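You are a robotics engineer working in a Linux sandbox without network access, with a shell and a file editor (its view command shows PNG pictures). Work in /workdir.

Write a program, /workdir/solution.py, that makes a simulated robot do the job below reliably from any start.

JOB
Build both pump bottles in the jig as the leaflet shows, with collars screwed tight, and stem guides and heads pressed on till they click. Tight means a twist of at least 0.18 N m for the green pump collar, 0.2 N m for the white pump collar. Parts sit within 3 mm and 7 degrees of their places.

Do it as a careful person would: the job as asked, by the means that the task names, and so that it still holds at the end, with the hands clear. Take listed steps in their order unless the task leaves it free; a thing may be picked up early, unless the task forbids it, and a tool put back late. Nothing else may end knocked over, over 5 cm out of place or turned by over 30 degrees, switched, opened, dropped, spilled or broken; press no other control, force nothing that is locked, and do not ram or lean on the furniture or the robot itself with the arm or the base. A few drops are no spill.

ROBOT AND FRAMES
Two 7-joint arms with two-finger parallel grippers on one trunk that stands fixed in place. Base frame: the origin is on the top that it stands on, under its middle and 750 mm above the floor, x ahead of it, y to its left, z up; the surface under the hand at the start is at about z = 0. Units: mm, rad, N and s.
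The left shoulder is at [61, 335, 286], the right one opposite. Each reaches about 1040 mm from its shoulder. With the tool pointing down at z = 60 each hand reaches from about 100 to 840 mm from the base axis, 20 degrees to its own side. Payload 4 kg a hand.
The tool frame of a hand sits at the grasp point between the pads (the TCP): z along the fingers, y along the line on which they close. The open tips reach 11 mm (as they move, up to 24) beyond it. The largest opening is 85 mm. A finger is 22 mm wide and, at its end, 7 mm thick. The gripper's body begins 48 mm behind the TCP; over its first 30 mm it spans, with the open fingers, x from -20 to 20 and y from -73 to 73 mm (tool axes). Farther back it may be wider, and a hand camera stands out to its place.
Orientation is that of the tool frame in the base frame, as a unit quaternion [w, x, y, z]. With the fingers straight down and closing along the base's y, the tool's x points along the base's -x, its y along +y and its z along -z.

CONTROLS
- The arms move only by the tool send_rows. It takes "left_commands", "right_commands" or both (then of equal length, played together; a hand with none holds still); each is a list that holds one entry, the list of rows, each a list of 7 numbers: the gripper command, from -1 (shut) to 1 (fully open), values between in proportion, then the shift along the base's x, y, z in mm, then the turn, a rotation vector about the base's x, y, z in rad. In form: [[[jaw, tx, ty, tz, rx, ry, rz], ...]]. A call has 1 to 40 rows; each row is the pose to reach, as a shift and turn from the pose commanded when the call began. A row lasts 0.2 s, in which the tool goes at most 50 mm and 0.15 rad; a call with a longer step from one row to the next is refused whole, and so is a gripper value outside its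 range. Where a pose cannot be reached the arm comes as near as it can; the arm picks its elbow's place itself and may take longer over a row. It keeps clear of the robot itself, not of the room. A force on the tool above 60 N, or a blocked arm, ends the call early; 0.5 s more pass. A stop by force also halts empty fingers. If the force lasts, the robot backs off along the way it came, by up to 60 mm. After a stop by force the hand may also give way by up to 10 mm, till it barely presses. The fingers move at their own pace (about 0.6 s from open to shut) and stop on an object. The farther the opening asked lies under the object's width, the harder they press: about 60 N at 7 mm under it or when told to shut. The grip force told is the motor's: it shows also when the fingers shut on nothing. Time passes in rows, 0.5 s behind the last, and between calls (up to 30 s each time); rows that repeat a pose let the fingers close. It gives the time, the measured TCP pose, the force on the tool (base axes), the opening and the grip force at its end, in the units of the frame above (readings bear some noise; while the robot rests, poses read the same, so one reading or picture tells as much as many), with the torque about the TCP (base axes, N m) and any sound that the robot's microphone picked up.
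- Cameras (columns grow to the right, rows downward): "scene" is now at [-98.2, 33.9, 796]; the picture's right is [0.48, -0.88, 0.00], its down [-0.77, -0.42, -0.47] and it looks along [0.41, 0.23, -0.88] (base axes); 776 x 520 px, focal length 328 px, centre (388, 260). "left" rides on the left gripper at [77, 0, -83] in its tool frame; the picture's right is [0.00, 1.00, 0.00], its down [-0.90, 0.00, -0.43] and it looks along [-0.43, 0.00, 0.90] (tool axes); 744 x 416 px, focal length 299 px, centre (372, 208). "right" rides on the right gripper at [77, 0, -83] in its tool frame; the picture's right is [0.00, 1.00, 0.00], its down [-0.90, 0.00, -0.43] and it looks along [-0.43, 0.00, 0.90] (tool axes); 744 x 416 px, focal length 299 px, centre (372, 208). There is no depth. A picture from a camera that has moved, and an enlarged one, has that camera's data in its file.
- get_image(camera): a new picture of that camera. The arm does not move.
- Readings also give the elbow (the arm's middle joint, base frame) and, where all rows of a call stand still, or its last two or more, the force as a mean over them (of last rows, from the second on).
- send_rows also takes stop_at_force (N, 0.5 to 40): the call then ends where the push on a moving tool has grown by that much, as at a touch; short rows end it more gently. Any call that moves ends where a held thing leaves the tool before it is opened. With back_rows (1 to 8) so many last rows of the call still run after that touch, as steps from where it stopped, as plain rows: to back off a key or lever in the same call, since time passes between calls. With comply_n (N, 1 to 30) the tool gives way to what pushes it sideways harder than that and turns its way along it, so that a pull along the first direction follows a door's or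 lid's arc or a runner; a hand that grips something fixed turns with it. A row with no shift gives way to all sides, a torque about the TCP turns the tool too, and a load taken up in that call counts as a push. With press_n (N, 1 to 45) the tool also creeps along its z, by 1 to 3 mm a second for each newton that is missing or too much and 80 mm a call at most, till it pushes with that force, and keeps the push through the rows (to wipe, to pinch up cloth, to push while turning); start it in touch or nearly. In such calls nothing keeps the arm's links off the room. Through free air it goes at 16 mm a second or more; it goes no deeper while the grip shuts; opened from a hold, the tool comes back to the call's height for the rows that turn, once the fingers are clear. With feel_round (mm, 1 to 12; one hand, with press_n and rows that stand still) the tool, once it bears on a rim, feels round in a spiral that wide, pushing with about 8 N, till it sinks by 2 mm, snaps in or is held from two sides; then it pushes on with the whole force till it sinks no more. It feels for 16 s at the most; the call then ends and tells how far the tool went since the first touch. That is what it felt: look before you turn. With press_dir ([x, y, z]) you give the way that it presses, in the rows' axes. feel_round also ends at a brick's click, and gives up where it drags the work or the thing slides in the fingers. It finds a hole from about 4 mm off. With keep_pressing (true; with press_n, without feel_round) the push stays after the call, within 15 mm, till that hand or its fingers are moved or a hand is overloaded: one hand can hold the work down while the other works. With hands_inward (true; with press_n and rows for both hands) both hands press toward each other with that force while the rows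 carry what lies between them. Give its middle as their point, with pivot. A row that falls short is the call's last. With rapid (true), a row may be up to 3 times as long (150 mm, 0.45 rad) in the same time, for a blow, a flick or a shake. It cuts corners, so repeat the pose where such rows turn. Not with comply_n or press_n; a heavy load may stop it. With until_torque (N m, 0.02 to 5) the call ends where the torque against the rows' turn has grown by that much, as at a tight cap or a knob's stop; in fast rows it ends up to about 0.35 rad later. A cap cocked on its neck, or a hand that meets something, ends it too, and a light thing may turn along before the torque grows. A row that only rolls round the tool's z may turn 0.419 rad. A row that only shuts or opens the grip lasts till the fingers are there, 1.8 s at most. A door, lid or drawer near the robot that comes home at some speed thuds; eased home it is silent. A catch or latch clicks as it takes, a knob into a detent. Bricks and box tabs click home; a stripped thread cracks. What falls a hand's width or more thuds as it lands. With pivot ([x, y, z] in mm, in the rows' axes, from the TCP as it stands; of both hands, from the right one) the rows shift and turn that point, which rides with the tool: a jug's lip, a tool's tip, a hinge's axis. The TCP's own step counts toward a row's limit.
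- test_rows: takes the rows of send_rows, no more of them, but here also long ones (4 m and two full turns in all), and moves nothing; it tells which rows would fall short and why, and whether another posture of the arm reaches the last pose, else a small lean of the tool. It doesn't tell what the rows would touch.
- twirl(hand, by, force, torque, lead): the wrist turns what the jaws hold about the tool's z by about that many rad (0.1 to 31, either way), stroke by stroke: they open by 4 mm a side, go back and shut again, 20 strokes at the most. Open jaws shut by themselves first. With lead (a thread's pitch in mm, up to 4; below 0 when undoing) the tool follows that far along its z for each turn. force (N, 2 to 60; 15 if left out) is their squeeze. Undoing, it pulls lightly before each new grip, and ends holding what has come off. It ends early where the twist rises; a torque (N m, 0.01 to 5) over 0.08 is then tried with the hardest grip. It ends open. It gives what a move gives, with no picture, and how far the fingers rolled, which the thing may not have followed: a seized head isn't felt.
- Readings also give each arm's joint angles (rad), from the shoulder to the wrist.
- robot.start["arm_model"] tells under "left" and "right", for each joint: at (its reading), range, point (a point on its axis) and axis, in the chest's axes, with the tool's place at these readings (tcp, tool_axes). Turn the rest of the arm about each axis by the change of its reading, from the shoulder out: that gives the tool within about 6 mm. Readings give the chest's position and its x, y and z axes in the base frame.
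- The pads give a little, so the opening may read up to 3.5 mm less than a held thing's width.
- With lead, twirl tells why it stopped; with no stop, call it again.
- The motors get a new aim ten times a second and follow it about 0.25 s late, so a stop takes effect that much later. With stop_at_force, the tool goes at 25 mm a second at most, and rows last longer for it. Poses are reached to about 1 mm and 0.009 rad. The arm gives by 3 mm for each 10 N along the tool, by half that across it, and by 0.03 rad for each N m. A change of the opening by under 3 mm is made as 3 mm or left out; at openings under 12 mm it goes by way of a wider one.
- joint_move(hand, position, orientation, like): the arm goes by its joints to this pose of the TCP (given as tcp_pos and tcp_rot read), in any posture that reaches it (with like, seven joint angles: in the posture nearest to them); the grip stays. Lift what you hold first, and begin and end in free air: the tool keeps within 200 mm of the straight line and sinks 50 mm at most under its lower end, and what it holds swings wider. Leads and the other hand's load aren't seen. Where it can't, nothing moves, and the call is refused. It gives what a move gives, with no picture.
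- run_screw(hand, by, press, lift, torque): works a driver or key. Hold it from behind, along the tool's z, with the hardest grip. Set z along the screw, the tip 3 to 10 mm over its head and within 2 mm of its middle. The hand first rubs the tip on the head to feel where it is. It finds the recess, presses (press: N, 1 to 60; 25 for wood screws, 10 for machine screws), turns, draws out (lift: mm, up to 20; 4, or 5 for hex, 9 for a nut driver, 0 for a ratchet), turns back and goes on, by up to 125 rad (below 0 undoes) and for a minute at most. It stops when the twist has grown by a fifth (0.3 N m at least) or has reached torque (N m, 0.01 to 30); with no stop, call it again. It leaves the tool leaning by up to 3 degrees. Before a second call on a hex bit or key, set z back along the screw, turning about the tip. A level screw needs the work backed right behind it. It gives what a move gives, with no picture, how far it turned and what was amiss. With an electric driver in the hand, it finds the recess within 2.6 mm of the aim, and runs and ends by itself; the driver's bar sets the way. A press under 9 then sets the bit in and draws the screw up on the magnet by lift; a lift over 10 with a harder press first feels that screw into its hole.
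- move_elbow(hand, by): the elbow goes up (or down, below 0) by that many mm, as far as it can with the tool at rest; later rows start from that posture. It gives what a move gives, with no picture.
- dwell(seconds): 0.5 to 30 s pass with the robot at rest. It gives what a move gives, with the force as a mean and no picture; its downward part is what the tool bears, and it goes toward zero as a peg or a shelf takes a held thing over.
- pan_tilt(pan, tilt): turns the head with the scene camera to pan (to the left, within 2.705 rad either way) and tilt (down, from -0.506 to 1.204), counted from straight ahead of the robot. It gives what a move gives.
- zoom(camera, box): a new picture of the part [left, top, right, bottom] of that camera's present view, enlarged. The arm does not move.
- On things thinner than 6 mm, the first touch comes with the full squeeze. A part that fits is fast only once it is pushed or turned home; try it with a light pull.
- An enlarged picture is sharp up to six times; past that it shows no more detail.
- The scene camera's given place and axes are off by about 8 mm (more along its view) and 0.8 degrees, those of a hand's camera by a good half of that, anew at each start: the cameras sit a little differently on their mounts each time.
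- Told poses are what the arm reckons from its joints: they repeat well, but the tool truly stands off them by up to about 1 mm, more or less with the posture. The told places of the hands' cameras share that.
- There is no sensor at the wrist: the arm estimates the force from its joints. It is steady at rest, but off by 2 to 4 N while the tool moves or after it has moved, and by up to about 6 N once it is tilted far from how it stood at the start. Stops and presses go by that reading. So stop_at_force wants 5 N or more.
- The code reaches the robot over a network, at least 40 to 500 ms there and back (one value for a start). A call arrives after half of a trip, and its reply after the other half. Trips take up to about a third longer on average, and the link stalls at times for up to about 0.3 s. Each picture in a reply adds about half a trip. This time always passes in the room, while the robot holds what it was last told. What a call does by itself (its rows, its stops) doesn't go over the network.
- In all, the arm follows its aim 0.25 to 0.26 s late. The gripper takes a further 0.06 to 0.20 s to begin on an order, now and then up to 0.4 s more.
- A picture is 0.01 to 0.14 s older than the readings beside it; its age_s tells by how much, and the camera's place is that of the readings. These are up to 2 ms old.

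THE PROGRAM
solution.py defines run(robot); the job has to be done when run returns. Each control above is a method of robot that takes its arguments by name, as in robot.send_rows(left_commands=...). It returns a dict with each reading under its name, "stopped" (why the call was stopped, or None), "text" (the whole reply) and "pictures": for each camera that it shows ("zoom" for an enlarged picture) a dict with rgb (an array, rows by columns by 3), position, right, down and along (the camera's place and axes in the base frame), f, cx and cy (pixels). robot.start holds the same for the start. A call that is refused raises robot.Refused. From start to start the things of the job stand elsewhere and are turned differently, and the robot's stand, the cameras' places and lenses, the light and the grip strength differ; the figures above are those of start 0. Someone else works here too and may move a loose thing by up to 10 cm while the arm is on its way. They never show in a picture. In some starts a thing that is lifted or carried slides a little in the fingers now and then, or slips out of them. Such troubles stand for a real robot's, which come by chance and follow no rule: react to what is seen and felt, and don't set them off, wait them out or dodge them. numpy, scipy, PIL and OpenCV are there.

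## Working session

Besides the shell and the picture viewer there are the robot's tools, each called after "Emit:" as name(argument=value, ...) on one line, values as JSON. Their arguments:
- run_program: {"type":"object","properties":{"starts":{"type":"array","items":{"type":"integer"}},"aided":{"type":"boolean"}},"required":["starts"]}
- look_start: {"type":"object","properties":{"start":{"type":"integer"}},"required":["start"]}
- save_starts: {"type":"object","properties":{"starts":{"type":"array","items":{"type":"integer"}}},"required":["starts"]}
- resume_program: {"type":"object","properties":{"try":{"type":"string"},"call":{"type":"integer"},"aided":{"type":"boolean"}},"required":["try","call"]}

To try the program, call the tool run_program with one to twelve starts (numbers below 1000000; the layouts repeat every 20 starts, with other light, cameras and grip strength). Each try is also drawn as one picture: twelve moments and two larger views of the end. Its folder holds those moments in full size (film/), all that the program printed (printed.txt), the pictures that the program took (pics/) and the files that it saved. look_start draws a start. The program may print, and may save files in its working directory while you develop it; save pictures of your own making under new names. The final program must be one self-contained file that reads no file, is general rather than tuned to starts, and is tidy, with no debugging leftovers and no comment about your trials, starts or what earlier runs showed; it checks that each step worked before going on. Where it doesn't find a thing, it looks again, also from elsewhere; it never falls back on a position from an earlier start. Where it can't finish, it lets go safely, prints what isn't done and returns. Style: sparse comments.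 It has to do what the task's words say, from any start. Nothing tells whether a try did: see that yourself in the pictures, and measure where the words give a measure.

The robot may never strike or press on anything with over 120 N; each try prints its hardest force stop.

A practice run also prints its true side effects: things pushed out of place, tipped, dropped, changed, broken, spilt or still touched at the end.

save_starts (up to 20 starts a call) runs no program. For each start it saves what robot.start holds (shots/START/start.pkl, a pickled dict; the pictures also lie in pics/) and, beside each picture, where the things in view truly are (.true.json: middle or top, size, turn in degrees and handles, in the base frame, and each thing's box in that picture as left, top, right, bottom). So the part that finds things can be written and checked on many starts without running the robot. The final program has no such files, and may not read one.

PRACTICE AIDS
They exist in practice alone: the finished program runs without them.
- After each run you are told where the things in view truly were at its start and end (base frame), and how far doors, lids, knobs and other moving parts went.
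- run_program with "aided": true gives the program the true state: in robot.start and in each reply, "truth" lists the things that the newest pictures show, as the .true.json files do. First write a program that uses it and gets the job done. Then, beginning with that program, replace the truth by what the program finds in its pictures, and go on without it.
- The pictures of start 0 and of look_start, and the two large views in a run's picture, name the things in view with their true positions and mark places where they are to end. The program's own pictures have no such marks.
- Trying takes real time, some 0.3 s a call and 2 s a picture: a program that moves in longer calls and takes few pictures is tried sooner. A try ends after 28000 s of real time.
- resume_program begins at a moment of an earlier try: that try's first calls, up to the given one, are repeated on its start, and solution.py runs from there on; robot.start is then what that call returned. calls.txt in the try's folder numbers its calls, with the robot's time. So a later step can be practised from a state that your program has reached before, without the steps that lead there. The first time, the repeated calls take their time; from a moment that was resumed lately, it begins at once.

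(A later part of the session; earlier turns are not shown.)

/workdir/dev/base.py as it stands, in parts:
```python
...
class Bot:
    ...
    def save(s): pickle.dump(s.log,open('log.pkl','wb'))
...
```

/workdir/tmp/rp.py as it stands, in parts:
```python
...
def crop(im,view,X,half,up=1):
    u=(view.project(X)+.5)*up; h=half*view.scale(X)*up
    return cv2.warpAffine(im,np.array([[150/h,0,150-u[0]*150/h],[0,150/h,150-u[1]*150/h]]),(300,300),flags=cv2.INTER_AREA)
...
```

```bash
cd /workdir && cat src/g_room.py
```

```text
# ---------------------------------------------------------------- finding the way round the work

COLOURS = ('blue', 'green'), ('brown', 'white')
SMALL_PARTS, TALL_PARTS, PATCH = vec(70, -195, 0), vec(60, 175, 0), vec(150, 125)
BOARD_HALF, PEGS = vec(122, 62), ((-100, 5.5, 14), (-60, 4.2, 19), (-20, 8, 19), (100, 4, 19))
ROUGH_BLOCKS = {    # to be kept clear of, from the jig's middle
    'parts board': [((-200, -400, 0), (300, -90, 70))],
    'rack': [((-130, 90, 0), (300, 400, 145))],
    'clutter': [((-45, -1400, 0), (900, -440, 20)), ((-45, -1400, 0), (900, -450, 75)),
                ((80, -1400, 0), (900, -468, 135)), ((340, -1400, 0), (900, -430, 270)),
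                ((-110, -1400, 0), (900, -700, 270))]}


class Pump:
    """A socket of the jig and what has been put into it."""

    def __init__(self, glass, trim, socket):
        self.glass, self.trim = glass, trim
        self.parts = {SOCKET: Part(SOCKET, glass, socket.copy())}
        self.axis = socket[:2].copy()
        self.turned, self.twist, self.tight = 0., 0., False

    def model(self, kind):
        colours = {BOTTLE: self.glass, CHAMBER: 'cream', PISTON: 'cream', BALL: 'steel', SPRING: 'steel'}
        return Part(kind, colours.get(kind, self.trim), bare=CHAMBER_BARE * (kind is CHAMBER))

    def fitted(self, kind, axes):
        """The part as it looks when it has just been put in."""
        foot = vec(*self.axis, kind.rest if kind is COLLAR else kind.seat)
        return Part(kind, self.model(kind).colour, foot, axes, {CHAMBER: CHAMBER_BARE, PISTON: 32.}.get(kind, 0.))

    def shift(self, shift):
        self.axis = self.axis + shift[:2]
        for part in self.parts.values():
            part.foot = part.foot + shift


class Bench:
    """Both arms, and what is known of the things round them."""

    def __init__(self, robot):
        self.robot, self.readings = robot, dict(robot.start)
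        self.arms = [Arm(robot, side, self.readings) for side in SHOULDER]
        self.left, self.right = self.arms
        self.fixed = [block((-300, -1200, -200), (1200, 1200, 0)), Rod(vec(0, 0, 0), vec(0, 0, 130), 65),
                      Rod(vec(0, 0, 0), vec(-40, 0, 850), 45)]
        self.fixed += [Rod(s * vec(1, 1, 0), s + 30 * UP, 58) for s in SHOULDER.values()]
        self.fittings, self.loose, self.pumps, self.pedestals = {}, [], [], []
        self.last_seen, self.fallen, self.vanished = {}, set(), []
        self.jig_doubted = self.jig_checked = False
        self.warmth = -.27

    def other(self, arm):
        return self.arms[arm is self.left]

    def known(self):
        return self.loose + [part for pump in self.pumps for part in pump.parts.values() if part.kind is not SOCKET]

    def ceiling(self):
        """The height over which things are carried."""
        return max([141] + [part.points()[:, 2].max() for part in self.known()]) + 18

    def solids(self, arm=None, without=()):
        things = self.fixed + [s for group in self.fittings.values() for s in group]
        things += [s for part in self.known() if part not in without for s in part.solids()]
        return things + (self.other(arm).solids() if arm else [])

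    def make_way(self, arm):
        self.other(arm).park(self.solids(self.other(arm)))

    def set_jig(self, sockets):
        self.sockets, self.jig = sockets, sockets.mean(0) * vec(1, 1, 0)
        along = unit(sockets[0] - sockets[1])
        self.jig_axes = np.stack([np.cross(along, UP), along, UP], 1)
        self.spout_axes = self.jig_axes @ about(2, np.pi / 2)
        self.fittings['jig'] = [Box(self.jig + UP * JIG_TOP / 2, self.jig_axes, (50.5, 90.5, JIG_TOP / 2))]

    def on_jig(self, *spans):
        """A grid of points, given in the jig's frame."""
        return self.jig + grid(*spans).reshape(-1, 3) @ self.jig_axes.T

    def find_jig(self):
        """Finds the jig, the wall and the leaflet roughly, with the head's camera."""
        view = View(self.robot.start['pictures']['scene'])
        pan, tilt = self.readings['head pan, tilt']
        for turned in (0, .35, -.35, None):
            sockets = find_rings(view, vec(300, 100, 0), 500, 2.)
            if sockets is not None:
                break
            if turned is None:
                raise Trouble('the jig is not to be seen')
            if not turned:
                for arm in self.arms:
                    arm.park(self.solids(arm))
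            self.robot.pan_tilt(pan=pan + turned, tilt=tilt)
            view = View(self.robot.get_image(camera='scene')['pictures']['scene'])
        self.set_jig(sockets)
        (_, wall, into_wall), (_, leaflet, into_leaflet) = room_borders(view, self.jig)
        axes = np.stack([into_wall, np.cross(UP, into_wall), UP], 1)
        self.fittings['wall'] = [Box(wall + 195 * into_wall, axes, (200, 1500, 1500))]
        axes = np.stack([into_leaflet, np.cross(UP, into_leaflet), UP], 1) @ about(1, .38)
        self.fittings['leaflet'] = [Box(leaflet + 292 * axes[:, 0], axes, (300, 900, 310))]
        for name, blocks in ROUGH_BLOCKS.items():
            self.fittings[name] = [block(self.jig + low, self.jig + high) for low, high in blocks]

    def bounds(self):
        """The solids in which no part can lie; the wall and the leaflet are only roughly known."""
        (wall,), (leaflet,) = self.fittings['wall'], self.fittings['leaflet']
        fences = [Box(box.centre + doubt * box.R[:, 0], box.R, box.half) for box, doubt in ((wall, 40), (leaflet, 18))]
        parts = [solid for part in self.known() for solid in part.solids()]
        return self.fixed + fences + self.fittings['jig'] + self.fittings['clutter'] + parts

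    def calibrate(self, arm):
        """Fits the camera's mounting and the jig's place to views of the two rings."""
        self.make_way(arm)
        views, edges = [], []
        roll = np.pi / 2 if arm is self.left else -np.pi / 2
        for way, shift in ((1, -115), (1, 55), (-1, 55), (-1, -115), (0, -80), (0, 30), (2, -30)):
            arm.vantage(self.jig + vec(0, shift, JIG_TOP), 235, UP, [way * roll], self.solids(arm))
            view = arm.look(self.on_jig([-65, 65], [-105, 105], [JIG_TOP]))
            rough = find_rings(view, self.jig, 140, 1.)
            note('cal', arm.side, arm.p, arm.joints(), rough is not None)  #dbg
            if rough is None:
                continue
            views.append(view)
            edges.append([ring_edge(view, centre) for centre in rough])
            if len(views) >= 4:
                arm.first_view.correct(fit_rings(views[-4:], edges[-4:], rough)[1])
                pads = pad_misfit(arm.first_view, arm.first_gap)
                sockets, correction, misfit = fit_rings(views[-4:], edges[-4:], rough, more=pads)
                if misfit < .5 and abs(correction).max() < 25:
                    self.set_jig(sockets)
                    bare = self.on_jig([-44, -40, 40, 44], [-6, 0, 6], [JIG_TOP])
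                    arm.correction = correction
                    arm.cast = np.median([tones(view.rectified(bare)) for view in views], (0, 1)) * vec(0, 1, 1)
                    note('fit', sockets[:, :2].ravel(), correction, arm.cast, round(misfit, 3))  #dbg
                    return
        raise Trouble(f'the {arm.side} camera does not see the jig well')

    def follow_jig(self, arm):
        """Where there is doubt, looks whether the jig has been moved; what stands in it goes along."""
        if not self.jig_doubted:
            return
        self.jig_doubted, self.jig_checked = False, True
        self.make_way(arm)
        arm.vantage(self.jig + JIG_TOP * UP, 380, UP, ALL_ROUND[::4], self.solids(arm))
        view = arm.look(self.jig + grid([-200, 200], [-200, 200], [JIG_TOP]).reshape(-1, 3))
        rough = find_rings(view, self.jig, 230, 1.)
        if rough is not None:
            edges = [ring_edge(view, centre) for centre in rough]
            sockets, _, misfit = fit_rings([view], [edges], rough, arm.correction)
            note('jig', sockets - self.sockets, misfit)  #dbg
            if misfit < .8 and norm(sockets - self.sockets).max() > 2:
                for pump, shift in zip(self.pumps, sockets - self.sockets):
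                    pump.shift(shift)
                self.set_jig(sockets)

    def views_of(self, arm, centre, half):
        """Pictures of a level patch from four sides."""
        self.make_way(arm)
        corners, views = centre + grid([-half[0], half[0]], [-half[1], half[1]], [0]).reshape(-1, 3), []
        distance = max(2.6 * half[1], 230) + centre[2] / 2
        for azimuth in np.radians([-45, 45, 135, -135]):
            arm.vantage(centre, distance, unit(UP + .55 * heading(azimuth)), [0, np.pi], self.solids(arm))
            views.append(develop(arm.look(corners), centre, self.warmth))
        return views

    def find_board(self, views, centre):
        """Finds the parts board by its outline; its pedestals bear the balls, and colours are judged against it."""
        span = np.arange(-250, 250, 1.)
        X = grid(centre[0] + span, centre[1] + span, [BOARD_TOP])[:, :, 0]
        mask, matches = np.float32(hull(views, 'not wood', X) * (abs(self.jig[1] - 200 - X[..., 1]) < 200)), []
        for axes in about(2, np.radians(np.arange(-12, 12.1, .5))):
            beyond = (abs(grid(np.arange(-145, 146), np.arange(-95, 96)) @ axes[:2, :2]) - BOARD_HALF).max(-1)
            within, round_it = (cv2.filter2D(mask, -1, np.float32(part / part.sum()), borderType=cv2.BORDER_CONSTANT)
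                                for part in (beyond < 0, abs(beyond - 3) < 3))
            score = np.where(within > .93, within - round_it, 0)
            matches.append((score.max(), X.reshape(-1, 3)[score.argmax()] * vec(1, 1, 0), axes))
        score, middle, axes = max(matches, key=lambda match: match[0])
        note('board', middle, round(score, 2), np.degrees(rotvec(axes)[2]))  #dbg
        corners = middle + grid(*np.outer(BOARD_HALF + 8, [-1, 1]), [BOARD_TOP]).reshape(-1, 3) @ axes.T
        shown = sum(view.shows(view.project(corners)) for view in views).min() > 1
        cut_off = not shown or abs(corners - centre).max() > span[-1]
        note('   whole', not cut_off)  #dbg
        if score < .65 or (cut_off and self.pedestals):
            return
        places = {x: [middle + axes @ vec(x, y, 0) for y in (-35, 25)] for x, _, _ in PEGS}
        self.fittings['parts board'] = [Box(middle, axes, (*BOARD_HALF, BOARD_TOP))]
        self.fittings['pegs'] = [Rod(foot, foot + top * UP, radius) for x, radius, top in PEGS for foot in places[x]]
        self.pedestals = [foot + BALL_FOOT * UP for foot in places[PEGS[0][0]]]
        spans = [np.arange(10 - half, half - 9, 4) for half in BOARD_HALF]
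        top = middle + grid(*spans, [BOARD_TOP]).reshape(-1, 3) @ axes.T
        self.warmth = np.percentile([sample(view.tones, view.project(top)) @ vec(0, 1, -1) for view in views], 35)
        note('warmth', round(self.warmth, 3))  #dbg
        for view in views:
            develop(view, centre, self.warmth)

    def find_rack(self):
        """Places the rack by the chambers that hang in it."""
        feet = [part.foot * vec(1, 1, 0) for part in self.loose if part.kind is CHAMBER and lean(part.R[:, 2]) < .2]
        if len(feet) == 2 and abs(norm(feet[0] - feet[1]) - 70) < 4:
            along, middle = unit(feet[0] - feet[1]), (feet[0] + feet[1]) / 2
            axes = np.stack([np.cross(along, UP), along, UP], 1)
            self.fittings['rack'] = [Box(middle + (RACK_TOP - 3) * UP, axes, (30, 70, 3))]
            self.fittings['rack posts'] = [Box(middle + axes @ vec(0, y, 62), axes, (28, 6, 62)) for y in (-62, 62)]
        elif feet and 'rack posts' not in self.fittings:
            self.fittings['rack'] = [Rod(foot, foot + RACK_TOP * UP, 45) for foot in feet]

    def screens(self, without=()):
        boxes = self.fittings['jig'] + (self.fittings['rack'] if 'rack posts' in self.fittings else [])
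        return boxes + [box for part in self.known() if part not in without for box in part.screens()]

    def missing(self, *kinds):
        """Models of the parts of these kinds whose place is not known."""
        models = [pump.model(kind) for pump in self.pumps for kind in ORDER]
        for part in self.known() + [arm.held for arm in self.arms if arm.held]:
            models.remove(next(model for model in models if str(model) == str(part)))
        return [model for model in models if model.kind in kinds]

    def at_place(self, part):
        return [other for other in self.loose if norm(other.middle() - part.middle()) < 5]

    def forget(self, part, taken=False):
        """Notes that a loose part is no longer at its place."""
        self.loose = [other for other in self.loose if other not in self.at_place(part)]
        self.last_seen[part.kind] = part.middle()
        self.vanished += [part] * (not taken)

    def suspicion(self, part):
        """How often such a part has been found gone from this place."""
        return sum(other.kind is part.kind and norm(other.middle() - part.middle()) < 8 for other in self.vanished)

    def survey(self, centre, kinds, tumbled=False):
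        """Looks over a patch of the table for the missing parts of some kinds, and for those that have left it."""
        tall = tumbled or BOTTLE in kinds or CHAMBER in kinds
        arm = self.left if centre[1] > self.jig[1] - 60 else self.right
        views = self.views_of(arm, vec(*centre[:2], 70 if tall else 15), PATCH)
        self.find_board(views, centre)
        for part in self.loose:
            screens = self.screens([part])
            if (abs(part.middle() - centre)[:2] < PATCH).all() and (support(part, views, screens)[1] > 15).sum() > 2:
                if rating(refined(part, views, screens), views, screens) < .3 and part.kind is not BALL:
                    note('gone', part, part.foot)  #dbg
                    self.forget(part)
                    kinds = [*kinds, part.kind]
        if self.missing(BALL) and BALL in kinds:
            self.find_balls(views)
        height = 200 if tumbled else 146 if tall else 64
        low, high = vec(*centre[:2] - PATCH - 45, 1), vec(*centre[:2] + PATCH + 45, height)
        for group in ([CHAMBER], [kind for kind in ORDER if kind not in (CHAMBER, BALL)]):
            solids = self.bounds()
            found = search(self.missing(*set(group) & set(kinds)), views, low, high, solids, self.screens(), tumbled)
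            self.admit([part for part in found if self.borne(part, solids)])
            self.find_rack()
        for model in self.missing(*kinds) if tumbled else ():
            if model.kind is BALL:
                self.find_strays(views, centre)
            elif model.colour in ('white', 'cream') and (abs(self.jig - centre)[:2] < PATCH).all():
                self.find_on_jig(views, model)

    def borne(self, part, solids):
        """Whether a part so placed would neither stick in something nor float."""
        X = part.points()
        stuck = min(clearance(X, 0, solids), part.lowest()) < -3.5
        return not stuck and (part.lowest() < CHAMBER_FOOT + 3 or clearance(X, 0, self.solids()) < 3)

    def admit(self, found):
        """Takes the likeliest of the parts found for the missing ones."""
        for part in found:
            part.score -= .15 * self.suspicion(part)
        self.found = found  #dbg
        for part in sorted(found, key=lambda part: -part.score + .3 * (part.kind is SPRING)):
            wanted = part.score > .45 and str(part) in map(str, self.missing(part.kind))
            if wanted and not any(overlap(part, other) or overlap(other, part) for other in self.loose):
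                note('found', part, part.foot, part.R[:, 2], round(part.score, 2))  #dbg
                self.loose.append(part)
                for box in self.fittings['leaflet']:
                    box.centre = box.centre + max(5 - box.distance(part.points()).min(), 0) * box.R[:, 0]

    def find_balls(self, views):
        screens = self.screens()
        for part in [refined(Part(BALL, 'steel', foot), views, screens) for foot in self.pedestals]:
            note('ball', part.foot, rating(part, views, screens))  #dbg
            likely = rating(part, views, screens) >= .25 * (self.suspicion(part) + (BALL in self.last_seen))
            if self.missing(BALL) and likely and not any(overlap(part, other) for other in self.loose):
                self.loose.append(part)

    def find_strays(self, views, centre):
        """Looks for balls that have rolled over the table, the board or the jig."""
        spans = [np.arange(-half, half, 1.5) for half in PATCH + 60]
        X = vec(*centre[:2], BALL.height / 2) + grid(*spans, [0]).reshape(-1, 3)
        for name, top in (('parts board', BOARD_TOP), ('jig', JIG_TOP)):
            X[clearance(X[:, None], 0, self.fittings[name]) < 0] += top * UP
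        solids = self.bounds() + self.fittings['parts board'] + self.fittings.get('pegs', [])
        X = X[clearance(X[:, None], 0, solids) > 2.5]
        scores, found = ball_scores(views, X, self.screens()), []
        for _ in range(5):
            near = norm(X - X[scores.argmax()]) < 10
            middle = np.average(X[near], 0, np.maximum(scores[near] - .8 * scores.max(), 1e-9))
            found.append(Part(BALL, 'steel', middle - BALL.height / 2 * UP))
            found[-1].score, scores[near] = ramp(scores.max(), 0, .17), 0
        note('strays', [(part.foot, round(part.score, 2)) for part in found])  #dbg
        self.admit(found)

    def find_on_jig(self, views, model):
        """Looks for a pale part on the pale jig, by the edges that the jig and the pumps do not account for."""
        lines = [self.on_jig([-50, 50], [-90, 90], heights) for heights in ([JIG_TOP], [0, JIG_TOP])]
        lines += [socket + radius * CIRCLE for socket in self.sockets for radius in (RING_RADIUS, 33, 30)]
        bodies = [part.foot + piece @ part.R.T for part in self.known() for piece in part.kind.pieces]
        blanks, screens = [blanked(view, lines, bodies) for view in views], self.screens()
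        places = self.on_jig(np.arange(-50, 51, 2), np.arange(-90, 91, 2), [JIG_TOP])
        places = places[cdist(places, self.sockets).min(1) > 32]
        found = [refined(guess, views, screens) for guess in outlined(model, blanks, places, 8)]
        for part in found:
            part.score = np.median(sharpness(part, views, screens)) - .2
        self.admit([part for part in found if self.borne(part, self.bounds())])

    def hunt(self, kind, patches=None):
        """Looks for the missing parts of a kind, where one was last seen and then farther round."""
        sides = [TALL_PARTS, SMALL_PARTS] if kind in (BOTTLE, CHAMBER) else [SMALL_PARTS, TALL_PARTS]
        usual, opposite = self.jig + sides
        centres = [self.last_seen.get(kind, usual), usual, self.jig + vec(30, 0, 0)]
        centres += [usual + shift for shift in (vec(-130, 0, 0), vec(130, 0, 0), (usual - self.jig) * vec(0, .6, 0))]
        centres += [opposite, self.jig + vec(-130, 60, 0), self.jig + vec(180, 60, 0), vec(140, -130, 0)]
        for k, centre in enumerate(centres[:patches]):
            if self.missing(kind):
                try:
                    self.survey(centre, [kind], k > 0 or kind in self.fallen)
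                except Trouble as trouble:
                    print(trouble)

    def free_spots(self, near):
        """A few bare places on the table with room round them and away from the pumps, and their costs."""
        X = self.jig + grid(np.arange(-80, 201, 20), np.arange(-340, 100, 20), [0]).reshape(-1, 3)
        room = clearance(X[:, None] + 3 * UP, 0, self.solids()[1:], 70.)
        apart = np.min([norm(X[:, :2] - pump.axis) for pump in self.pumps], 0)
        cost = (70 - room) / 10 + np.maximum(150 - apart, 0) / 20 + norm((X - near)[:, :2]) / 150 + 99 * (room < 35)
        chosen = []
        for i in cheapest(cost, 200)[0]:
            if len(chosen) < 4 and all(norm(X[i] - X[k]) > 70 for k in chosen):
                chosen.append(i)
        return X[chosen], cost[chosen]

    def explore(self):
        self.find_jig()
        rough = self.jig
        self.calibrate(self.right)
        for box in (box for name in ('wall', 'leaflet', *ROUGH_BLOCKS) for box in self.fittings[name]):
            box.centre = box.centre + self.jig - rough
        self.pumps = [Pump(glass, trim, socket) for (glass, trim), socket in zip(COLOURS, self.sockets)]
        self.survey(self.jig + SMALL_PARTS, ORDER[2:])
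        self.calibrate(self.left)
        self.survey(self.jig + TALL_PARTS, ORDER[:2])
```

```bash
cd /workdir && cat src/f_plan.py
```

```text
# ---------------------------------------------------------------- choosing how to take a part and how to put it in

HOVER, SHOVE, APART, MEETING = 55., 95., 100., vec(350, 0, 370)
LYING, LEANING = (-np.pi / 2, np.pi / 2), (-2.4, -2, -1.2, -.8, -.4, .4, .8, 1.2, 2, 2.4, np.pi)


@dataclass
class Placing:
    cost: float
    start: tuple        # the pose and posture from which the hand first looks at the place
    foot: np.ndarray    # where the part is put, and its axes there
    axes: np.ndarray


@dataclass
class Plan:
    cost: float
    arm: Arm
    part: Part
    hold: Hold
    grip: tuple         # the tool's place and axes in the part's frame
    opening: float
    start: tuple        # the pose and posture from which the hand first looks at the part


def ball_grips(slants):
    """A ball can also be taken by a corner of the pads."""
    spin, slant, aside = grid(np.arange(24) * np.pi / 12, slants, [0, -7, 7]).reshape(-1, 3).T
    R = about(2, spin) @ TOOL_DOWN @ about(1, slant)
    p = (BALL.hold.levels[0] + 5) * UP - (tip_reach(BALL.width) - 5) * R[:, :, 2] + aside[:, None] * R[:, :, 0]
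    return p, R, 1 + 3 * abs(slant) + abs(aside) / 5


def grips(part, hold, slants):
    """Tool places and axes in a part's frame, and the cost of each."""
    slants, by_heel = sorted({sign * slant for slant in slants for sign in (-1, 1)}), hold is not part.kind.hold
    if part.kind is BALL:
        return ball_grips(slants)
    axes = (part.flipped() if by_heel else part).R
    across = np.cross(UP, axes[:, 2]) if lean(axes[:, 2]) > .05 else vec(0, 1, 0)
    spins = [0, np.pi] if hold is HEAD.hold else np.arctan2(*(across @ axes)[1::-1]) + np.arange(24) * np.pi / 12
    spin, slant, rank, depth = grid(spins, slants, range(len(hold.levels)), [1.5, 3, 5]).reshape(-1, 4).T
    cos, sin = np.cos(slant) + 1e-9, abs(np.sin(slant)) + 1e-9
    height = np.take(hold.levels, rank.astype(int)) + depth * cos + PAD_HALF * sin - 5 * (cos + sin - 1)
    above = np.minimum(hold.top - height, PAD_HALF / sin)
    touch = above + np.minimum(depth / cos, PAD_HALF / sin)
    R = about(2, spin) @ TOOL_DOWN @ about(1, slant)
    p = height[:, None] * UP - (tip_reach(hold.width) - depth)[:, None] * R[:, :, 2]
    tilt = lean(-(axes @ R)[:, :, 2])
    cost = (1.5 * abs(slant) + .7 * tilt + .3 * rank + np.maximum(12 - touch, 0) / 10
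            + np.maximum(4 - depth - above * cos, 0) ** 2 / 2)
    useful = (touch > 5) & (tilt < 1.15) & ((slant != 0) | (depth == 3))
    if by_heel:
        p, R, cost = part.kind.height * UP + p @ about(0, np.pi), about(0, np.pi) @ R, cost + tilt - 1.5 * abs(slant)
        useful &= R[:, 2, 0] < .3       # the camera must leave the part's top to the other hand
    return p[useful], R[useful], cost[useful]


def finger_room(p, R, gaps, solids):
    """The least room round the fingers, at these openings and on their way in."""
    tips = np.concatenate([finger_points(gap) for gap in gaps] + [finger_points(gaps[0]) - 25 * UP])
    return clearance(p[:, None] + tips @ R.swapaxes(1, 2), 0, solids, 8.)


def tried_before(arm, R):
    """The cost of tool axes like those with which the arm has just failed."""
    return sum(2 * ((R * tried).sum((1, 2)) > 2.7) for tried in arm.failed)


def outlook(p, R, lowest, ceiling, back):
    """A place over p where all that hangs under the tool clears the ceiling, drawn back for the camera's sake."""
    p = p - back * unit(R[..., 0] * vec(1, 1, 0))
    return p + np.maximum(ceiling - lowest - p[..., 2], 0)[..., None] * UP


def lowest(R, points):
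    return (R[..., 2, :] @ points.T).min(-1)


def rest_height(kind, p, R):
    """How far down a part can be brought by a tool at p with axes R in its frame."""
    if kind not in (BALL, SPRING, PISTON):
        return kind.rest
    return max(kind.rest, MOUTH + 1.5 - p[2] - lowest(R, finger_points(kind.width)))


def into_pump(kind, axis, spout_axes):
    """A goal: for any grip, the feet and axes with which a part may end in a pump, and their costs."""
    slants = (0, -.2, .2) if kind is BALL else (0,)
    turns = np.concatenate([about(2, np.arange(24) * np.pi / 12) @ about(1, slant) for slant in slants])
    turns = spout_axes[None] if kind is HEAD else turns
    costs = 3 * lean(turns[:, :, 2])
    return lambda grip: (np.tile(vec(*axis, rest_height(kind, *grip)), (len(turns), 1)), turns, costs)


def onto_table(kind, spots, costs, slants=None):
    """A goal: on one of these spots, at one of the slants; without any, standing if the part can, or else lying."""
    slants = slants or (LYING if kind is CHAMBER else (0,))
    spot, slant, roll = grid(range(len(spots)), slants, np.arange(12) * np.pi / 6).reshape(-1, 3).T
    spot = spot.astype(int)

    def goal(grip):
        turns = about(2, roll) @ about(1, slant) @ about(2, np.arctan2(grip[1][0, 1], grip[1][1, 1]))
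        bottom = lowest(turns, np.concatenate(kind.pieces))
        feet = spots[spot] - turns[:, :, 2] * vec(1, 1, 0) * kind.height / 2 - bottom[:, None] * UP
        tips = (feet + turns @ grip[0])[:, 2] + lowest(turns @ grip[1], finger_points(kind.width))
        drop = np.maximum(.5 - tips, 0)
        return feet + drop[:, None] * UP, turns, costs[spot] + 2 * drop + 99 * (drop > 8)
    return goal


def held_out(taker):
    """A goal: in mid-air, with the top toward the other arm."""
    azimuth, rise = grid(np.sign(SHOULDER[taker.side][1]) * vec(1, 1.57, 2.15), [-.6, 0, .6, 1.2]).reshape(-1, 2).T
    axes = heading(azimuth) * np.cos(rise)[:, None] + np.outer(np.sin(rise), UP)
    turns = (swing(UP, axes)[:, None] @ about(2, np.arange(12) * np.pi / 6)).reshape(-1, 3, 3)
    return lambda grip: (MEETING - turns @ grip[0] - 40 * turns[:, :, 2], turns, np.zeros(len(turns)))


def placing(arm, kind, grip, goal, ceiling, solids, posture):
    """The best way to bring a part so gripped to a goal, coming from this posture; None if there is none."""
    feet, turns, cost = goal(grip)
    p, R = feet + turns @ grip[0], turns @ grip[1]
    below = lowest(R, (np.concatenate(kind.pieces) - grip[0]) @ grip[1])
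    ways = []
    for back, aside in ((45, 0), (15, -45), (15, 45)):
        first = outlook(p + aside * unit(R[:, :, 1] * vec(1, 1, 0)), R, below, ceiling, back)
        u, reach = arm.paths(np.stack([first, outlook(p, R, below, ceiling - 12, 0), p]), R, kind.width + 10, solids)
        total = cost + reach + .15 * abs(u - posture).max(1) + abs(aside) / 25
        ways += [Placing(total[j], (first[j], R[j], u[j]), feet[j], turns[j]) for j in cheapest(total, 1)[0]]
        if reach.min() < 3:
            break
    return min(ways, key=lambda way: way.cost, default=None)


def plans(arm, part, hold, slants, goal, ceiling, solids, at_goal):
    """Some of the arm's best ways to take a part so that it can be brought to a goal."""
    grip_p, grip_R, cost = grips(part, hold, slants)
    p, R = part.foot + grip_p @ part.R.T, part.R @ grip_R
    openings = hold.width + vec(13, 7, 4.2)
    room = np.array([finger_room(p, R, [gap, hold.width], solids) for gap in openings])
    squeeze = (vec(0, .4, 1.5)[:, None] + np.maximum(5 - room, 0) / 3 + np.maximum(1.8 - room, 0)
               + 2 * np.maximum(.5 - room, 0))
    cost, narrow = cost + squeeze.min(0) + tried_before(arm, R), squeeze.argmin(0)
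    free = np.flatnonzero(room.max(0) > -.6)
    if not len(free):
        return
    hover = p - HOVER * R[:, :, 2]
    first, over = (outlook(hover, R, lowest(R, finger_points(openings[0])), ceiling, back) for back in (80, 0))
    lifted = p + (ceiling - part.lowest()) * UP
    u, reach = arm.paths(np.stack([first, over, hover, p, lifted])[:, free], R[free], openings[0], solids)
    cost = cost[free] + reach + .15 * abs(u - arm.joints()).max(1)
    found = 0
    for k in cheapest(cost, 300)[0]:
        i = free[k]
        way = np.r_[np.linspace(over[i], hover[i], 12), np.linspace(lifted[i], p[i] + 15 * UP, 12)]
        if finger_room(way, R[i][None], [openings[narrow[i]]], solids).min() < 0:
            continue
        grip = grip_p[i], grip_R[i]
        onward = placing(arm, part.kind, grip, goal, ceiling, at_goal, u[k])
        if onward:
            yield Plan(cost[k] + onward.cost, arm, part, hold, grip, openings[narrow[i]], (first[i], R[i], u[k]))
            found += 1
            if found == 10:
                return


def handovers(giver, taker, goal, ceiling, solids, at_goal):
    """Ways to pass a part on toward a goal: the cost, where it is offered, where the taker starts, and its grip."""
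    kind, grasp = giver.held.kind, giver.grasp()
    feet, turns, _ = held_out(taker)(grasp)

    def side_of(arm, grip, gap):
        p, R = feet + turns @ grip[0], turns @ grip[1]
        (u,), (cost,) = arm.all_paths(np.stack([p - APART * R[:, :, 2], p]), R, gap, solids, [0.])
        return p, R, u, cost, arm.spheres(*forward(arm.side, u[-1]), gap)
    offer_p, offer_R, offer_u, offer_cost, (centres, sizes) = side_of(giver, grasp, giver.gap)
    for slant in kind.hold.slants[:4]:
        grip_p, grip_R, grip_cost = grips(Part(kind, giver.held.colour), kind.hold, [slant])
        room = finger_room(grip_p, grip_R, [kind.width + 13, kind.width], finger_boxes(*grasp, giver.gap))
        grip_cost = grip_cost + np.maximum(6 - room, 0) / 2 + 99 * (room < .5)
        for i in cheapest(grip_cost, 6)[0]:
            grip = grip_p[i], grip_R[i]
            p, R, u, cost, (X, radii) = side_of(taker, grip, kind.width + 13)
            between = (norm(X[:, :, None] - centres[:, None]) - radii[:, None] - sizes).min((1, 2))
            cost = cost + offer_cost + tightness(between - 10)
            for j in cheapest(cost, 1)[0]:
                onward = placing(taker, kind, grip, goal, ceiling, at_goal, u[-1, j])
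                yield (grip_cost[i] + cost[j] + (onward.cost if onward else 20),
                       (offer_p[j], offer_R[j], offer_u[-1, j]), (p[j] - APART * R[j, :, 2], R[j], u[0, j]), grip)


def level_rolls(slants, count):
    """Tool axes with the fingers level, by slant and then clockwise all round."""
    slant, roll = grid(slants, np.arange(count) * -2 * np.pi / count).reshape(-1, 2).T
    return about(2, roll) @ about(1, slant) @ TOOL_DOWN


def shoves(arm, part, ceiling, solids):
    """The arm's ways to push a part into the open with the shut fingers, best with the back of one."""
    R = (level_rolls([0, .4, .7, 1], 24)[:, None] @ about(2, np.arange(4) * np.pi / 2)).reshape(-1, 3, 3)
    X, tips = part.points()[::4], finger_points(0) @ R.swapaxes(1, 2)
    heights = tips[..., 2] - tips[..., 2].min(1, keepdims=True) + part.lowest() + 2
    weights, snags = np.exp(-heights[..., None] / 3), [solid for solid in solids if isinstance(solid, Rod)]
    ends, offsets = (tips * weights).sum(1) / weights.sum(1), [0, -1, 1] + [-2, 2] * (part.kind is BALL)
    for way, length in product(CIRCLE[::2], (SHOVE, SHOVE / 2)):
        steps, across = np.linspace(0, length, 9)[:, None, None] * way, np.cross(UP, way)
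        snagged = clearance(X + steps[1:], 0, snags).min() < 5
        if clearance(X + steps + UP, 0, solids).min() < -1.5 or (snagged and length == SHOVE):
            continue
        front = np.where(heights < min(X[:, 2].max(), part.lowest() + 30) + 2, tips @ way, -99).max(1)
        p = np.outer((X @ way).min() - 5 - front, way) + np.outer((part.middle() - ends) @ across, across)
        p[:, 2] = heights[:, 0] - tips[:, 0, 2]
        aside, turns = np.repeat(offsets, len(R)), np.tile(R, (len(offsets), 1, 1))
        p = np.tile(p, (len(offsets), 1)) + np.outer(aside * min(part.kind.width / 2, 7), across)
        cost = 2 * lean(-turns[:, :, 2]) + 3 * (1 - abs(turns[:, :, 1] @ way)) + abs(aside) + tried_before(arm, turns)
        cost += (40 - clearance(X + steps[-1], 0, solids[1:], 40.)) / 10 + 4 * snagged + (length < SHOVE)
        free = cheapest(cost, len(cost))[0]
        for step in steps[::2]:
            free = free[finger_room(p[free] + step, turns[free], [0], solids) > 1][:300]
        if len(free):
            p, turns = p[free], turns[free]
            first = outlook(p, turns, lowest(turns, finger_points(0)), ceiling, 0)
            u, reach = arm.paths(np.stack([first, p, p + steps[-1]]), turns, 0, solids)
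            for j in cheapest(cost[free] + reach, 1)[0]:
                yield cost[free[j]] + reach[j], arm, part, (first[j], turns[j], u[j]), p[j], length * way


# ---------------------------------------------------------------- choosing how to screw a collar on

COLLAR_GAP, PITCH, ROLLS = 40., 4., 32


def wrench_place(axis, foot, R):
    """Where the tool is when it has these axes and grips a collar with its foot at that height."""
    return vec(*axis, foot + 9) - (tip_reach(COLLAR.width) - 6) * R[..., 2]


def descents(arm, p, R, gap, ceiling, solids):
    """Ways straight down to these poses: where they start, and for each swivel their postures and costs."""
    first = outlook(p, R, lowest(R, finger_points(gap)), ceiling - 6, 0)
    u, cost = arm.all_paths(np.stack([first, p]), R, gap, solids, np.linspace(-.9, .9, 7))
    room = finger_room(p, R, [gap], solids)
    return first, u, cost + 99 * (room < 2) + (8 - room) / 6 + tried_before(arm, R)


def wary(radii):
    """The robot wants more room between its two elbows than their size asks for."""
    return radii + 6 * (radii > 55)


def screwings(holder, turner, axis, ceiling, solids):
    """Pairs of a hold on a bottle's body and a stroke on its collar, with their costs."""
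    hold_R = level_rolls(np.outer([-1, 1], [.75, .83, .92, 1.05]).ravel(), 72)
    turn_R = level_rolls([0, -.2, .2, -.4, .4, -.6, .6], ROLLS)
    hold_p, turn_p = vec(*axis, 58) - 9 * hold_R[:, :, 2], wrench_place(axis, COLLAR.seat, turn_R)
    hold_first, hold_u, hold_cost = descents(holder, hold_p, hold_R, 85, ceiling, solids)
    turn_first, turn_u, turn_cost = descents(turner, turn_p, turn_R, COLLAR_GAP, ceiling, solids)
    turn_cost = turn_cost + 2 * lean(-turn_R[:, :, 2])
    free = turn_cost < 99
    p, R, elbow, wrist = forward(turner.side, turn_u.swapaxes(1, 2)[free])
    X, radii = turner.spheres(p, R, elbow, wrist, COLLAR_GAP)
    tips = p[..., None, :] + finger_points(COLLAR_GAP)[::3] @ R.swapaxes(-1, -2)
    X, radii = np.concatenate([X, tips], -2), np.r_[wary(radii), np.zeros(tips.shape[-2])]
    steps = np.arange(2, 8)
    for k, i in zip(*cheapest(hold_cost + 99 * (not free.any()), 150)):
        centres, sizes = holder.spheres(*forward(holder.side, hold_u[k, -1, i]), 60)
        room = ((cdist(X.reshape(-1, 3), centres) - wary(sizes)).min(1).reshape(X.shape[:-1]) - radii).min((1, 2))
        cost = turn_cost.copy()
        cost[free] += 1.3 * tightness(room)
        cost = cost.reshape(len(cost), -1, ROLLS)
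        worst = np.maximum.accumulate([np.roll(cost, -n, -1) for n in range(steps[-1] + 1)])[steps]
        worst = worst.reshape(len(steps), *free.shape) + 8 / steps[:, None, None]
        for n, m, j in zip(*cheapest(worst, 1)):
            yield (hold_cost[k, i] + worst[n, m, j], holder, (hold_first[i], hold_R[i], hold_u[k, 0, i]), hold_p[i],
                   (turn_first[j], turn_R[j], turn_u[m, 0, j]), steps[n] * 2 * np.pi / ROLLS)
```

```bash
cd /workdir && ls runs/039_start554/film; cat tmp/rp.py | head -60; python3 - <<'E'
from PIL import Image
import glob
fs=sorted(glob.glob('runs/039_start554/film/*.png'))
print(fs, Image.open(fs[0]).size)
E
```

```text
00_0s.png
01_40s.png
02_107s.png
03_147s.png
04_211s.png
05_271s.png
06_335s.png
07_414s.png
08_580s.png
09_764s.png
10_963s.png
11_1142s.png
"""replay helpers: from tmp.rp import *"""
import pickle,glob,os,sys,time,re
import numpy as np, cv2
np.set_printoptions(precision=2,suppress=True,linewidth=220)
def note(*a): print(*a)
for _f in sorted(glob.glob(os.environ.get('SRC','/workdir/src')+'/?_*.py')): exec(compile(open(_f).read(),_f,'exec'))
def folder(r): return r if os.path.isdir(r) else sorted(glob.glob('/workdir/runs/'+r+'*'))[-1]
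class End(Exception): pass
class Replay:
    class Refused(Exception): pass
    def __init__(s,run):
        s.dir=folder(run); s.all=pickle.load(open(s.dir+'/log.pkl','rb')); s.log=[0]
        s.files={}
        for f in glob.glob(s.dir+'/pics/*.png'):
            n,c=os.path.basename(f)[:-4].split('_'); s.files[int(n),c]=f
        s.order=sorted(k for k in s.files if k[0]>0)
        mine=[(i,c) for i,l in enumerate(s.all) if i and not isinstance(l[2],str) for c in l[2]['pictures']]
        s.map=dict(zip(mine,s.order)); s.start=s.reply(0)
    def reply(s,i):
        r=dict(s.all[i][2]); r['pictures']={c:dict(p,rgb=cv2.imread(s.files[s.map[i,c] if i else (0,c)])[:,:,::-1].copy()) for c,p in r['pictures'].items()}
        return r
    def __getattr__(s,name):
        def g(**k):
            i=len(s.log)
            if i>=len(s.all) or s.all[i][0]!=name: raise End(f'{i} {name} {k}')
            s.log.append(0)
            if isinstance(s.all[i][2],str): raise s.Refused(s.all[i][2])
            return s.reply(i)
        return g
    def state(s,i): return next(l[2] for l in s.all[i::-1] if not isinstance(l[2],str) and 'left_tcp_pos' in l[2])
    def zooms(s): return [i for i,l in enumerate(s.all) if l[0]=='zoom']
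    def view(s,i):
        r=s.reply(i); h=s.all[i][1]['camera']
        if 'arms' not in s.__dict__:
            s.arms={k:Arm(s,k,dict(s.start)) for k in SHOULDER}
            F=[[vec(*map(float,x.split())) for x in m] for m in re.findall(r'fit \[(.*?)\] \[(.*?)\] \[(.*?)\]',open(s.dir+'/out.txt').read())]
            if '/023_' in s.dir and os.path.exists('/workdir/tmp/cal.pkl'):
                c=pickle.load(open('/workdir/tmp/cal.pkl','rb'))[s.dir[-3:]]; F=[(c[k][0][:,:2],c[k][1],c[k][2]*vec(0,1,1)) for k in ('right','left')]
            for k,f in zip(('right','left'),F): s.arms[k].correction,s.arms[k].cast=f[1:]; s.sockets=np.c_[f[0].reshape(2,2),[32,32]]
        a=s.arms[h]; a.readings=s.state(i); v=a.view(r['pictures']['zoom']); v.side=h; v.truth=r.get('truth'); v.index=i; v.state=a.readings
        return v
def montage(ims,n=3,w=560,out='/workdir/tmp/a.png'):
    a=[cv2.resize(np.ascontiguousarray(im[:,:,::-1]),(w,int(w*im.shape[0]/im.shape[1])),interpolation=cv2.INTER_AREA) for im in ims]
    h=max(x.shape[0] for x in a); a=[np.pad(x,((0,h-x.shape[0]),(0,0),(0,0))) for x in a]
    while len(a)%n: a.append(0*a[0])
    cv2.imwrite(out,np.vstack([np.hstack(a[i:i+n]) for i in range(0,len(a),n)]))
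def dots(im,uv,c=(255,0,0),r=1):
    for p in np.reshape(uv,(-1,2)):
        if np.isfinite(p).all() and abs(p).max()<5000: cv2.circle(im,(int(round(p[0]*8)),int(round(p[1]*8))),r*8,c,-1,cv2.LINE_AA,3)

def truth(r):
    T={}
    for l in r.all:
        if not isinstance(l[2],str):
            for t in l[2].get('truth') or []: T[t['name'],tuple(t['centre'])]=t
    return list(T.values())
KINDS={'bottle':BOTTLE,'chamber':CHAMBER,'ball':BALL,'spring':SPRING,'piston':PISTON,'collar':COLLAR,'guide':GUIDE,'head':HEAD}
def true_parts(T):
    out=[]
    for t in T:
['runs/039_start554/film/00_0s.png', 'runs/039_start554/film/01_40s.png', 'runs/039_start554/film/02_107s.png', 'runs/039_start554/film/03_147s.png', 'runs/039_start554/film/04_211s.png', 'runs/039_start554/film/05_271s.png', 'runs/039_start554/film/06_335s.png', 'runs/039_start554/film/07_414s.png', 'runs/039_start554/film/08_580s.png', 'runs/039_start554/film/09_764s.png', 'runs/039_start554/film/10_963s.png', 'runs/039_start554/film/11_1142s.png'] (640, 400)
```

```bash
cd /workdir && python3 - <<'E'
from PIL import Image
import glob
fs=sorted(glob.glob('runs/039_start554/film/*.png'))[6:]
W=Image.new('RGB',(1440,800))
for i,f in enumerate(fs):
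    im=Image.open(f).crop((280,150,460,300)).resize((480,400),Image.LANCZOS)
    W.paste(im,((i%3)*480,(i//3)*400))
W.save('tmp/a.png')
E
python3 -m tmp.lc 039_start554 right 170 228 2>&1 | cut -c1-200 | grep -v zoom
```

```text
171 send_rows (2, array([ -0.37,   0.21,  -0.85, -23.  ,  -0.  ,   0.  ,  -0.  ])) [] [279.0, 3.0, 76.6] [0.7, 1.3, 1.0]  []
172 send_rows (12, array([ -0.37,   0.02,  -0.01, -32.  ,   0.  ,   0.  ,   0.  ])) ['stop_at_force'] [279.0, 3.2, 45.0] [0.7, 2.5, -0.4]  []
173 send_rows (2, array([-1.,  0.,  0.,  0.,  0.,  0.,  0.])) [] [278.9, 3.2, 44.9] [0.7, 2.5, -0.4]  []
174 send_rows (6, array([-1.,  0.,  0., 25.,  0.,  0.,  0.])) [] [279.3, 3.3, 69.6] [0.0, 0.7, 0.7]  []
175 send_rows (6, array([ -1. ,   0. ,   0. , 130.3,   0. ,   0. ,   0. ])) [] [278.6, 3.3, 200.5] [1.7, 1.7, 0.6]  []
176 joint_move None [] [286.4, 45.5, 206.2] [0.4, 1.3, 1.0] stopped (right hand): the held []
177 dwell None [] [286.8, 45.0, 206.5] [1.2, 1.5, 0.6]  []
178 dwell None [] [286.7, 45.0, 206.6] [1.2, 1.5, 0.6]  []
179 send_rows (2, array([-0.67,  0.  ,  0.  ,  0.  ,  0.  ,  0.  ,  0.  ])) [] [286.7, 45.0, 206.5] [1.3, 1.5, 0.5]  []
180 joint_move None [] [348.3, -13.3, 322.5] [-0.6, 1.3, 1.6]  []
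182 joint_move None [] [323.3, 51.6, 333.1] [0.4, 0.6, 0.8]  []
184 joint_move None [] [224.9, 102.5, 321.6] [1.0, 1.8, -0.5]  []
186 joint_move None [] [195.2, 31.5, 317.9] [-0.2, 1.4, -0.5]  []
188 joint_move None [] [407.6, -99.5, 277.6] [-1.5, 2.5, -1.2]  []
190 joint_move None [] [408.9, 35.8, 327.4] [0.2, 1.3, 0.7]  []
192 joint_move None [] [285.8, 112.8, 321.8] [0.5, 0.4, -1.1]  []
194 joint_move None [] [282.0, -2.2, 321.0] [-0.1, 1.7, 1.5]  []
196 send_rows (2, array([-0.37,  0.  ,  0.  ,  0.  ,  0.  ,  0.  ,  0.  ])) [] [281.8, -2.6, 320.9] [-0.1, 1.5, 1.1]  []
197 joint_move None [] [215.0, 104.5, 184.5] [0.3, 2.1, 0.6]  []
199 send_rows (4, array([ -0.37,  77.27, -20.71,   0.  ,   0.  ,   0.  ,   0.  ])) [] [292.2, 83.8, 185.0] [0.1, 1.6, -0.1]  []
200 send_rows (4, array([ -0.37,   0.  ,   0.  , -82.03,   0.  ,   0.  ,   0.  ])) [] [292.3, 83.7, 102.5] [-0.2, 2.8, 2.1]  []
202 send_rows (2, array([ -0.37,   0.46,   0.2 , -23.  ,  -0.  ,  -0.  ,  -0.  ])) [] [292.5, 83.1, 79.8] [0.5, 1.7, 1.0]  []
203 send_rows (12, array([ -0.37,   0.02,  -0.03, -32.  ,   0.  ,   0.  ,   0.  ])) ['stop_at_force'] [292.5, 83.7, 47.5] [0.6, 2.1, 0.9]  []
204 send_rows (2, array([-1.,  0.,  0.,  0.,  0.,  0.,  0.])) [] [292.6, 83.8, 47.6] [0.7, 2.0, 1.2]  []
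205 send_rows (6, array([-1.,  0.,  0., 25.,  0.,  0.,  0.])) [] [292.7, 84.1, 72.9] [1.0, 2.0, -2.0]  []
206 send_rows (6, array([ -1.  ,   0.  ,   0.  , 129.71,   0.  ,   0.  ,   0.  ])) [] [292.5, 84.1, 202.7] [-0.5, 1.2, 1.1]  []
207 joint_move None [] [238.7, 273.6, 202.3] [-0.2, 0.8, 1.6]  []
209 send_rows (3, array([-1. , 40. , 21.8, -9.5,  0. ,  0. ,  0. ])) [] [279.3, 294.9, 193.2] [-0.5, 1.9, 0.7]  []
210 send_rows (2, array([-1.,  0.,  0., -5.,  0.,  0.,  0.])) [] [279.1, 295.3, 188.4] [-0.6, 1.1, 2.0]  []
211 send_rows (18, array([ -1.  ,   0.  ,   0.  , -19.61,   0.  ,   0.  ,   0.  ])) ['stop_at_force'] [279.2, 295.5, 169.1] [-0.6, 2.1, 0.6]  []
212 send_rows (2, array([-0.44,  0.  ,  0.  ,  0.  ,  0.  ,  0.  ,  0.  ])) [] [279.2, 295.5, 169.2] [-0.6, 2.0, 0.6]  []
213 send_rows (2, array([-0.44,  0.  ,  0.  , 16.51,  0.  ,  0.  ,  0.  ])) [] [278.9, 295.3, 185.0] [0.4, 0.8, 2.3]  []
214 joint_move None [] [230.7, 273.1, 233.0] [0.9, 1.6, -0.1]  []
216 send_rows (2, array([-0.52,  0.  ,  0.  ,  0.  ,  0.  ,  0.  ,  0.  ])) [] [230.7, 273.1, 232.9] [0.7, 1.9, 0.1]  []
217 joint_move None [] [307.4, 152.0, 185.9] [0.4, 2.0, 1.4]  []
219 send_rows (4, array([ -0.52, -19.  , -77.71,   0.  ,   0.  ,   0.  ,   0.  ])) [] [287.6, 74.1, 185.7] [1.0, 2.6, 0.9]  []
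220 send_rows (5, array([ -0.52,   0.  ,   0.  , -99.03,   0.  ,   0.  ,   0.  ])) [] [287.9, 73.4, 86.1] [1.3, 1.6, 0.8]  []
222 send_rows (2, array([ -0.52,   0.63,  -6.95, -22.28,  -0.  ,   0.  ,  -0.07])) [] [288.6, 66.9, 64.6] [2.0, 1.5, 1.1]  []
223 send_rows (12, array([ -0.52,  -2.38,  -7.57, -31.  ,   0.  ,   0.  ,   0.  ])) ['stop_at_force'] [286.4, 59.2, 33.2] [0.6, 2.0, 2.1]  []
224 send_rows (2, array([-1.,  0.,  0.,  0.,  0.,  0.,  0.])) [] [286.4, 59.3, 33.4] [0.5, 1.7, 2.5]  []
225 send_rows (6, array([-1.,  0.,  0., 25.,  0.,  0.,  0.])) [] [286.4, 59.8, 58.3] [2.6, 1.9, 2.0]  []
226 send_rows (6, array([ -1. ,   0. ,   0. , 130.1,   0. ,   0. ,   0. ])) [] [286.2, 59.3, 189.0] [1.7, 2.7, 0.3]  []
227 joint_move None [] [150.0, 141.8, 155.3] [1.3, 3.1, 0.3]  []
```

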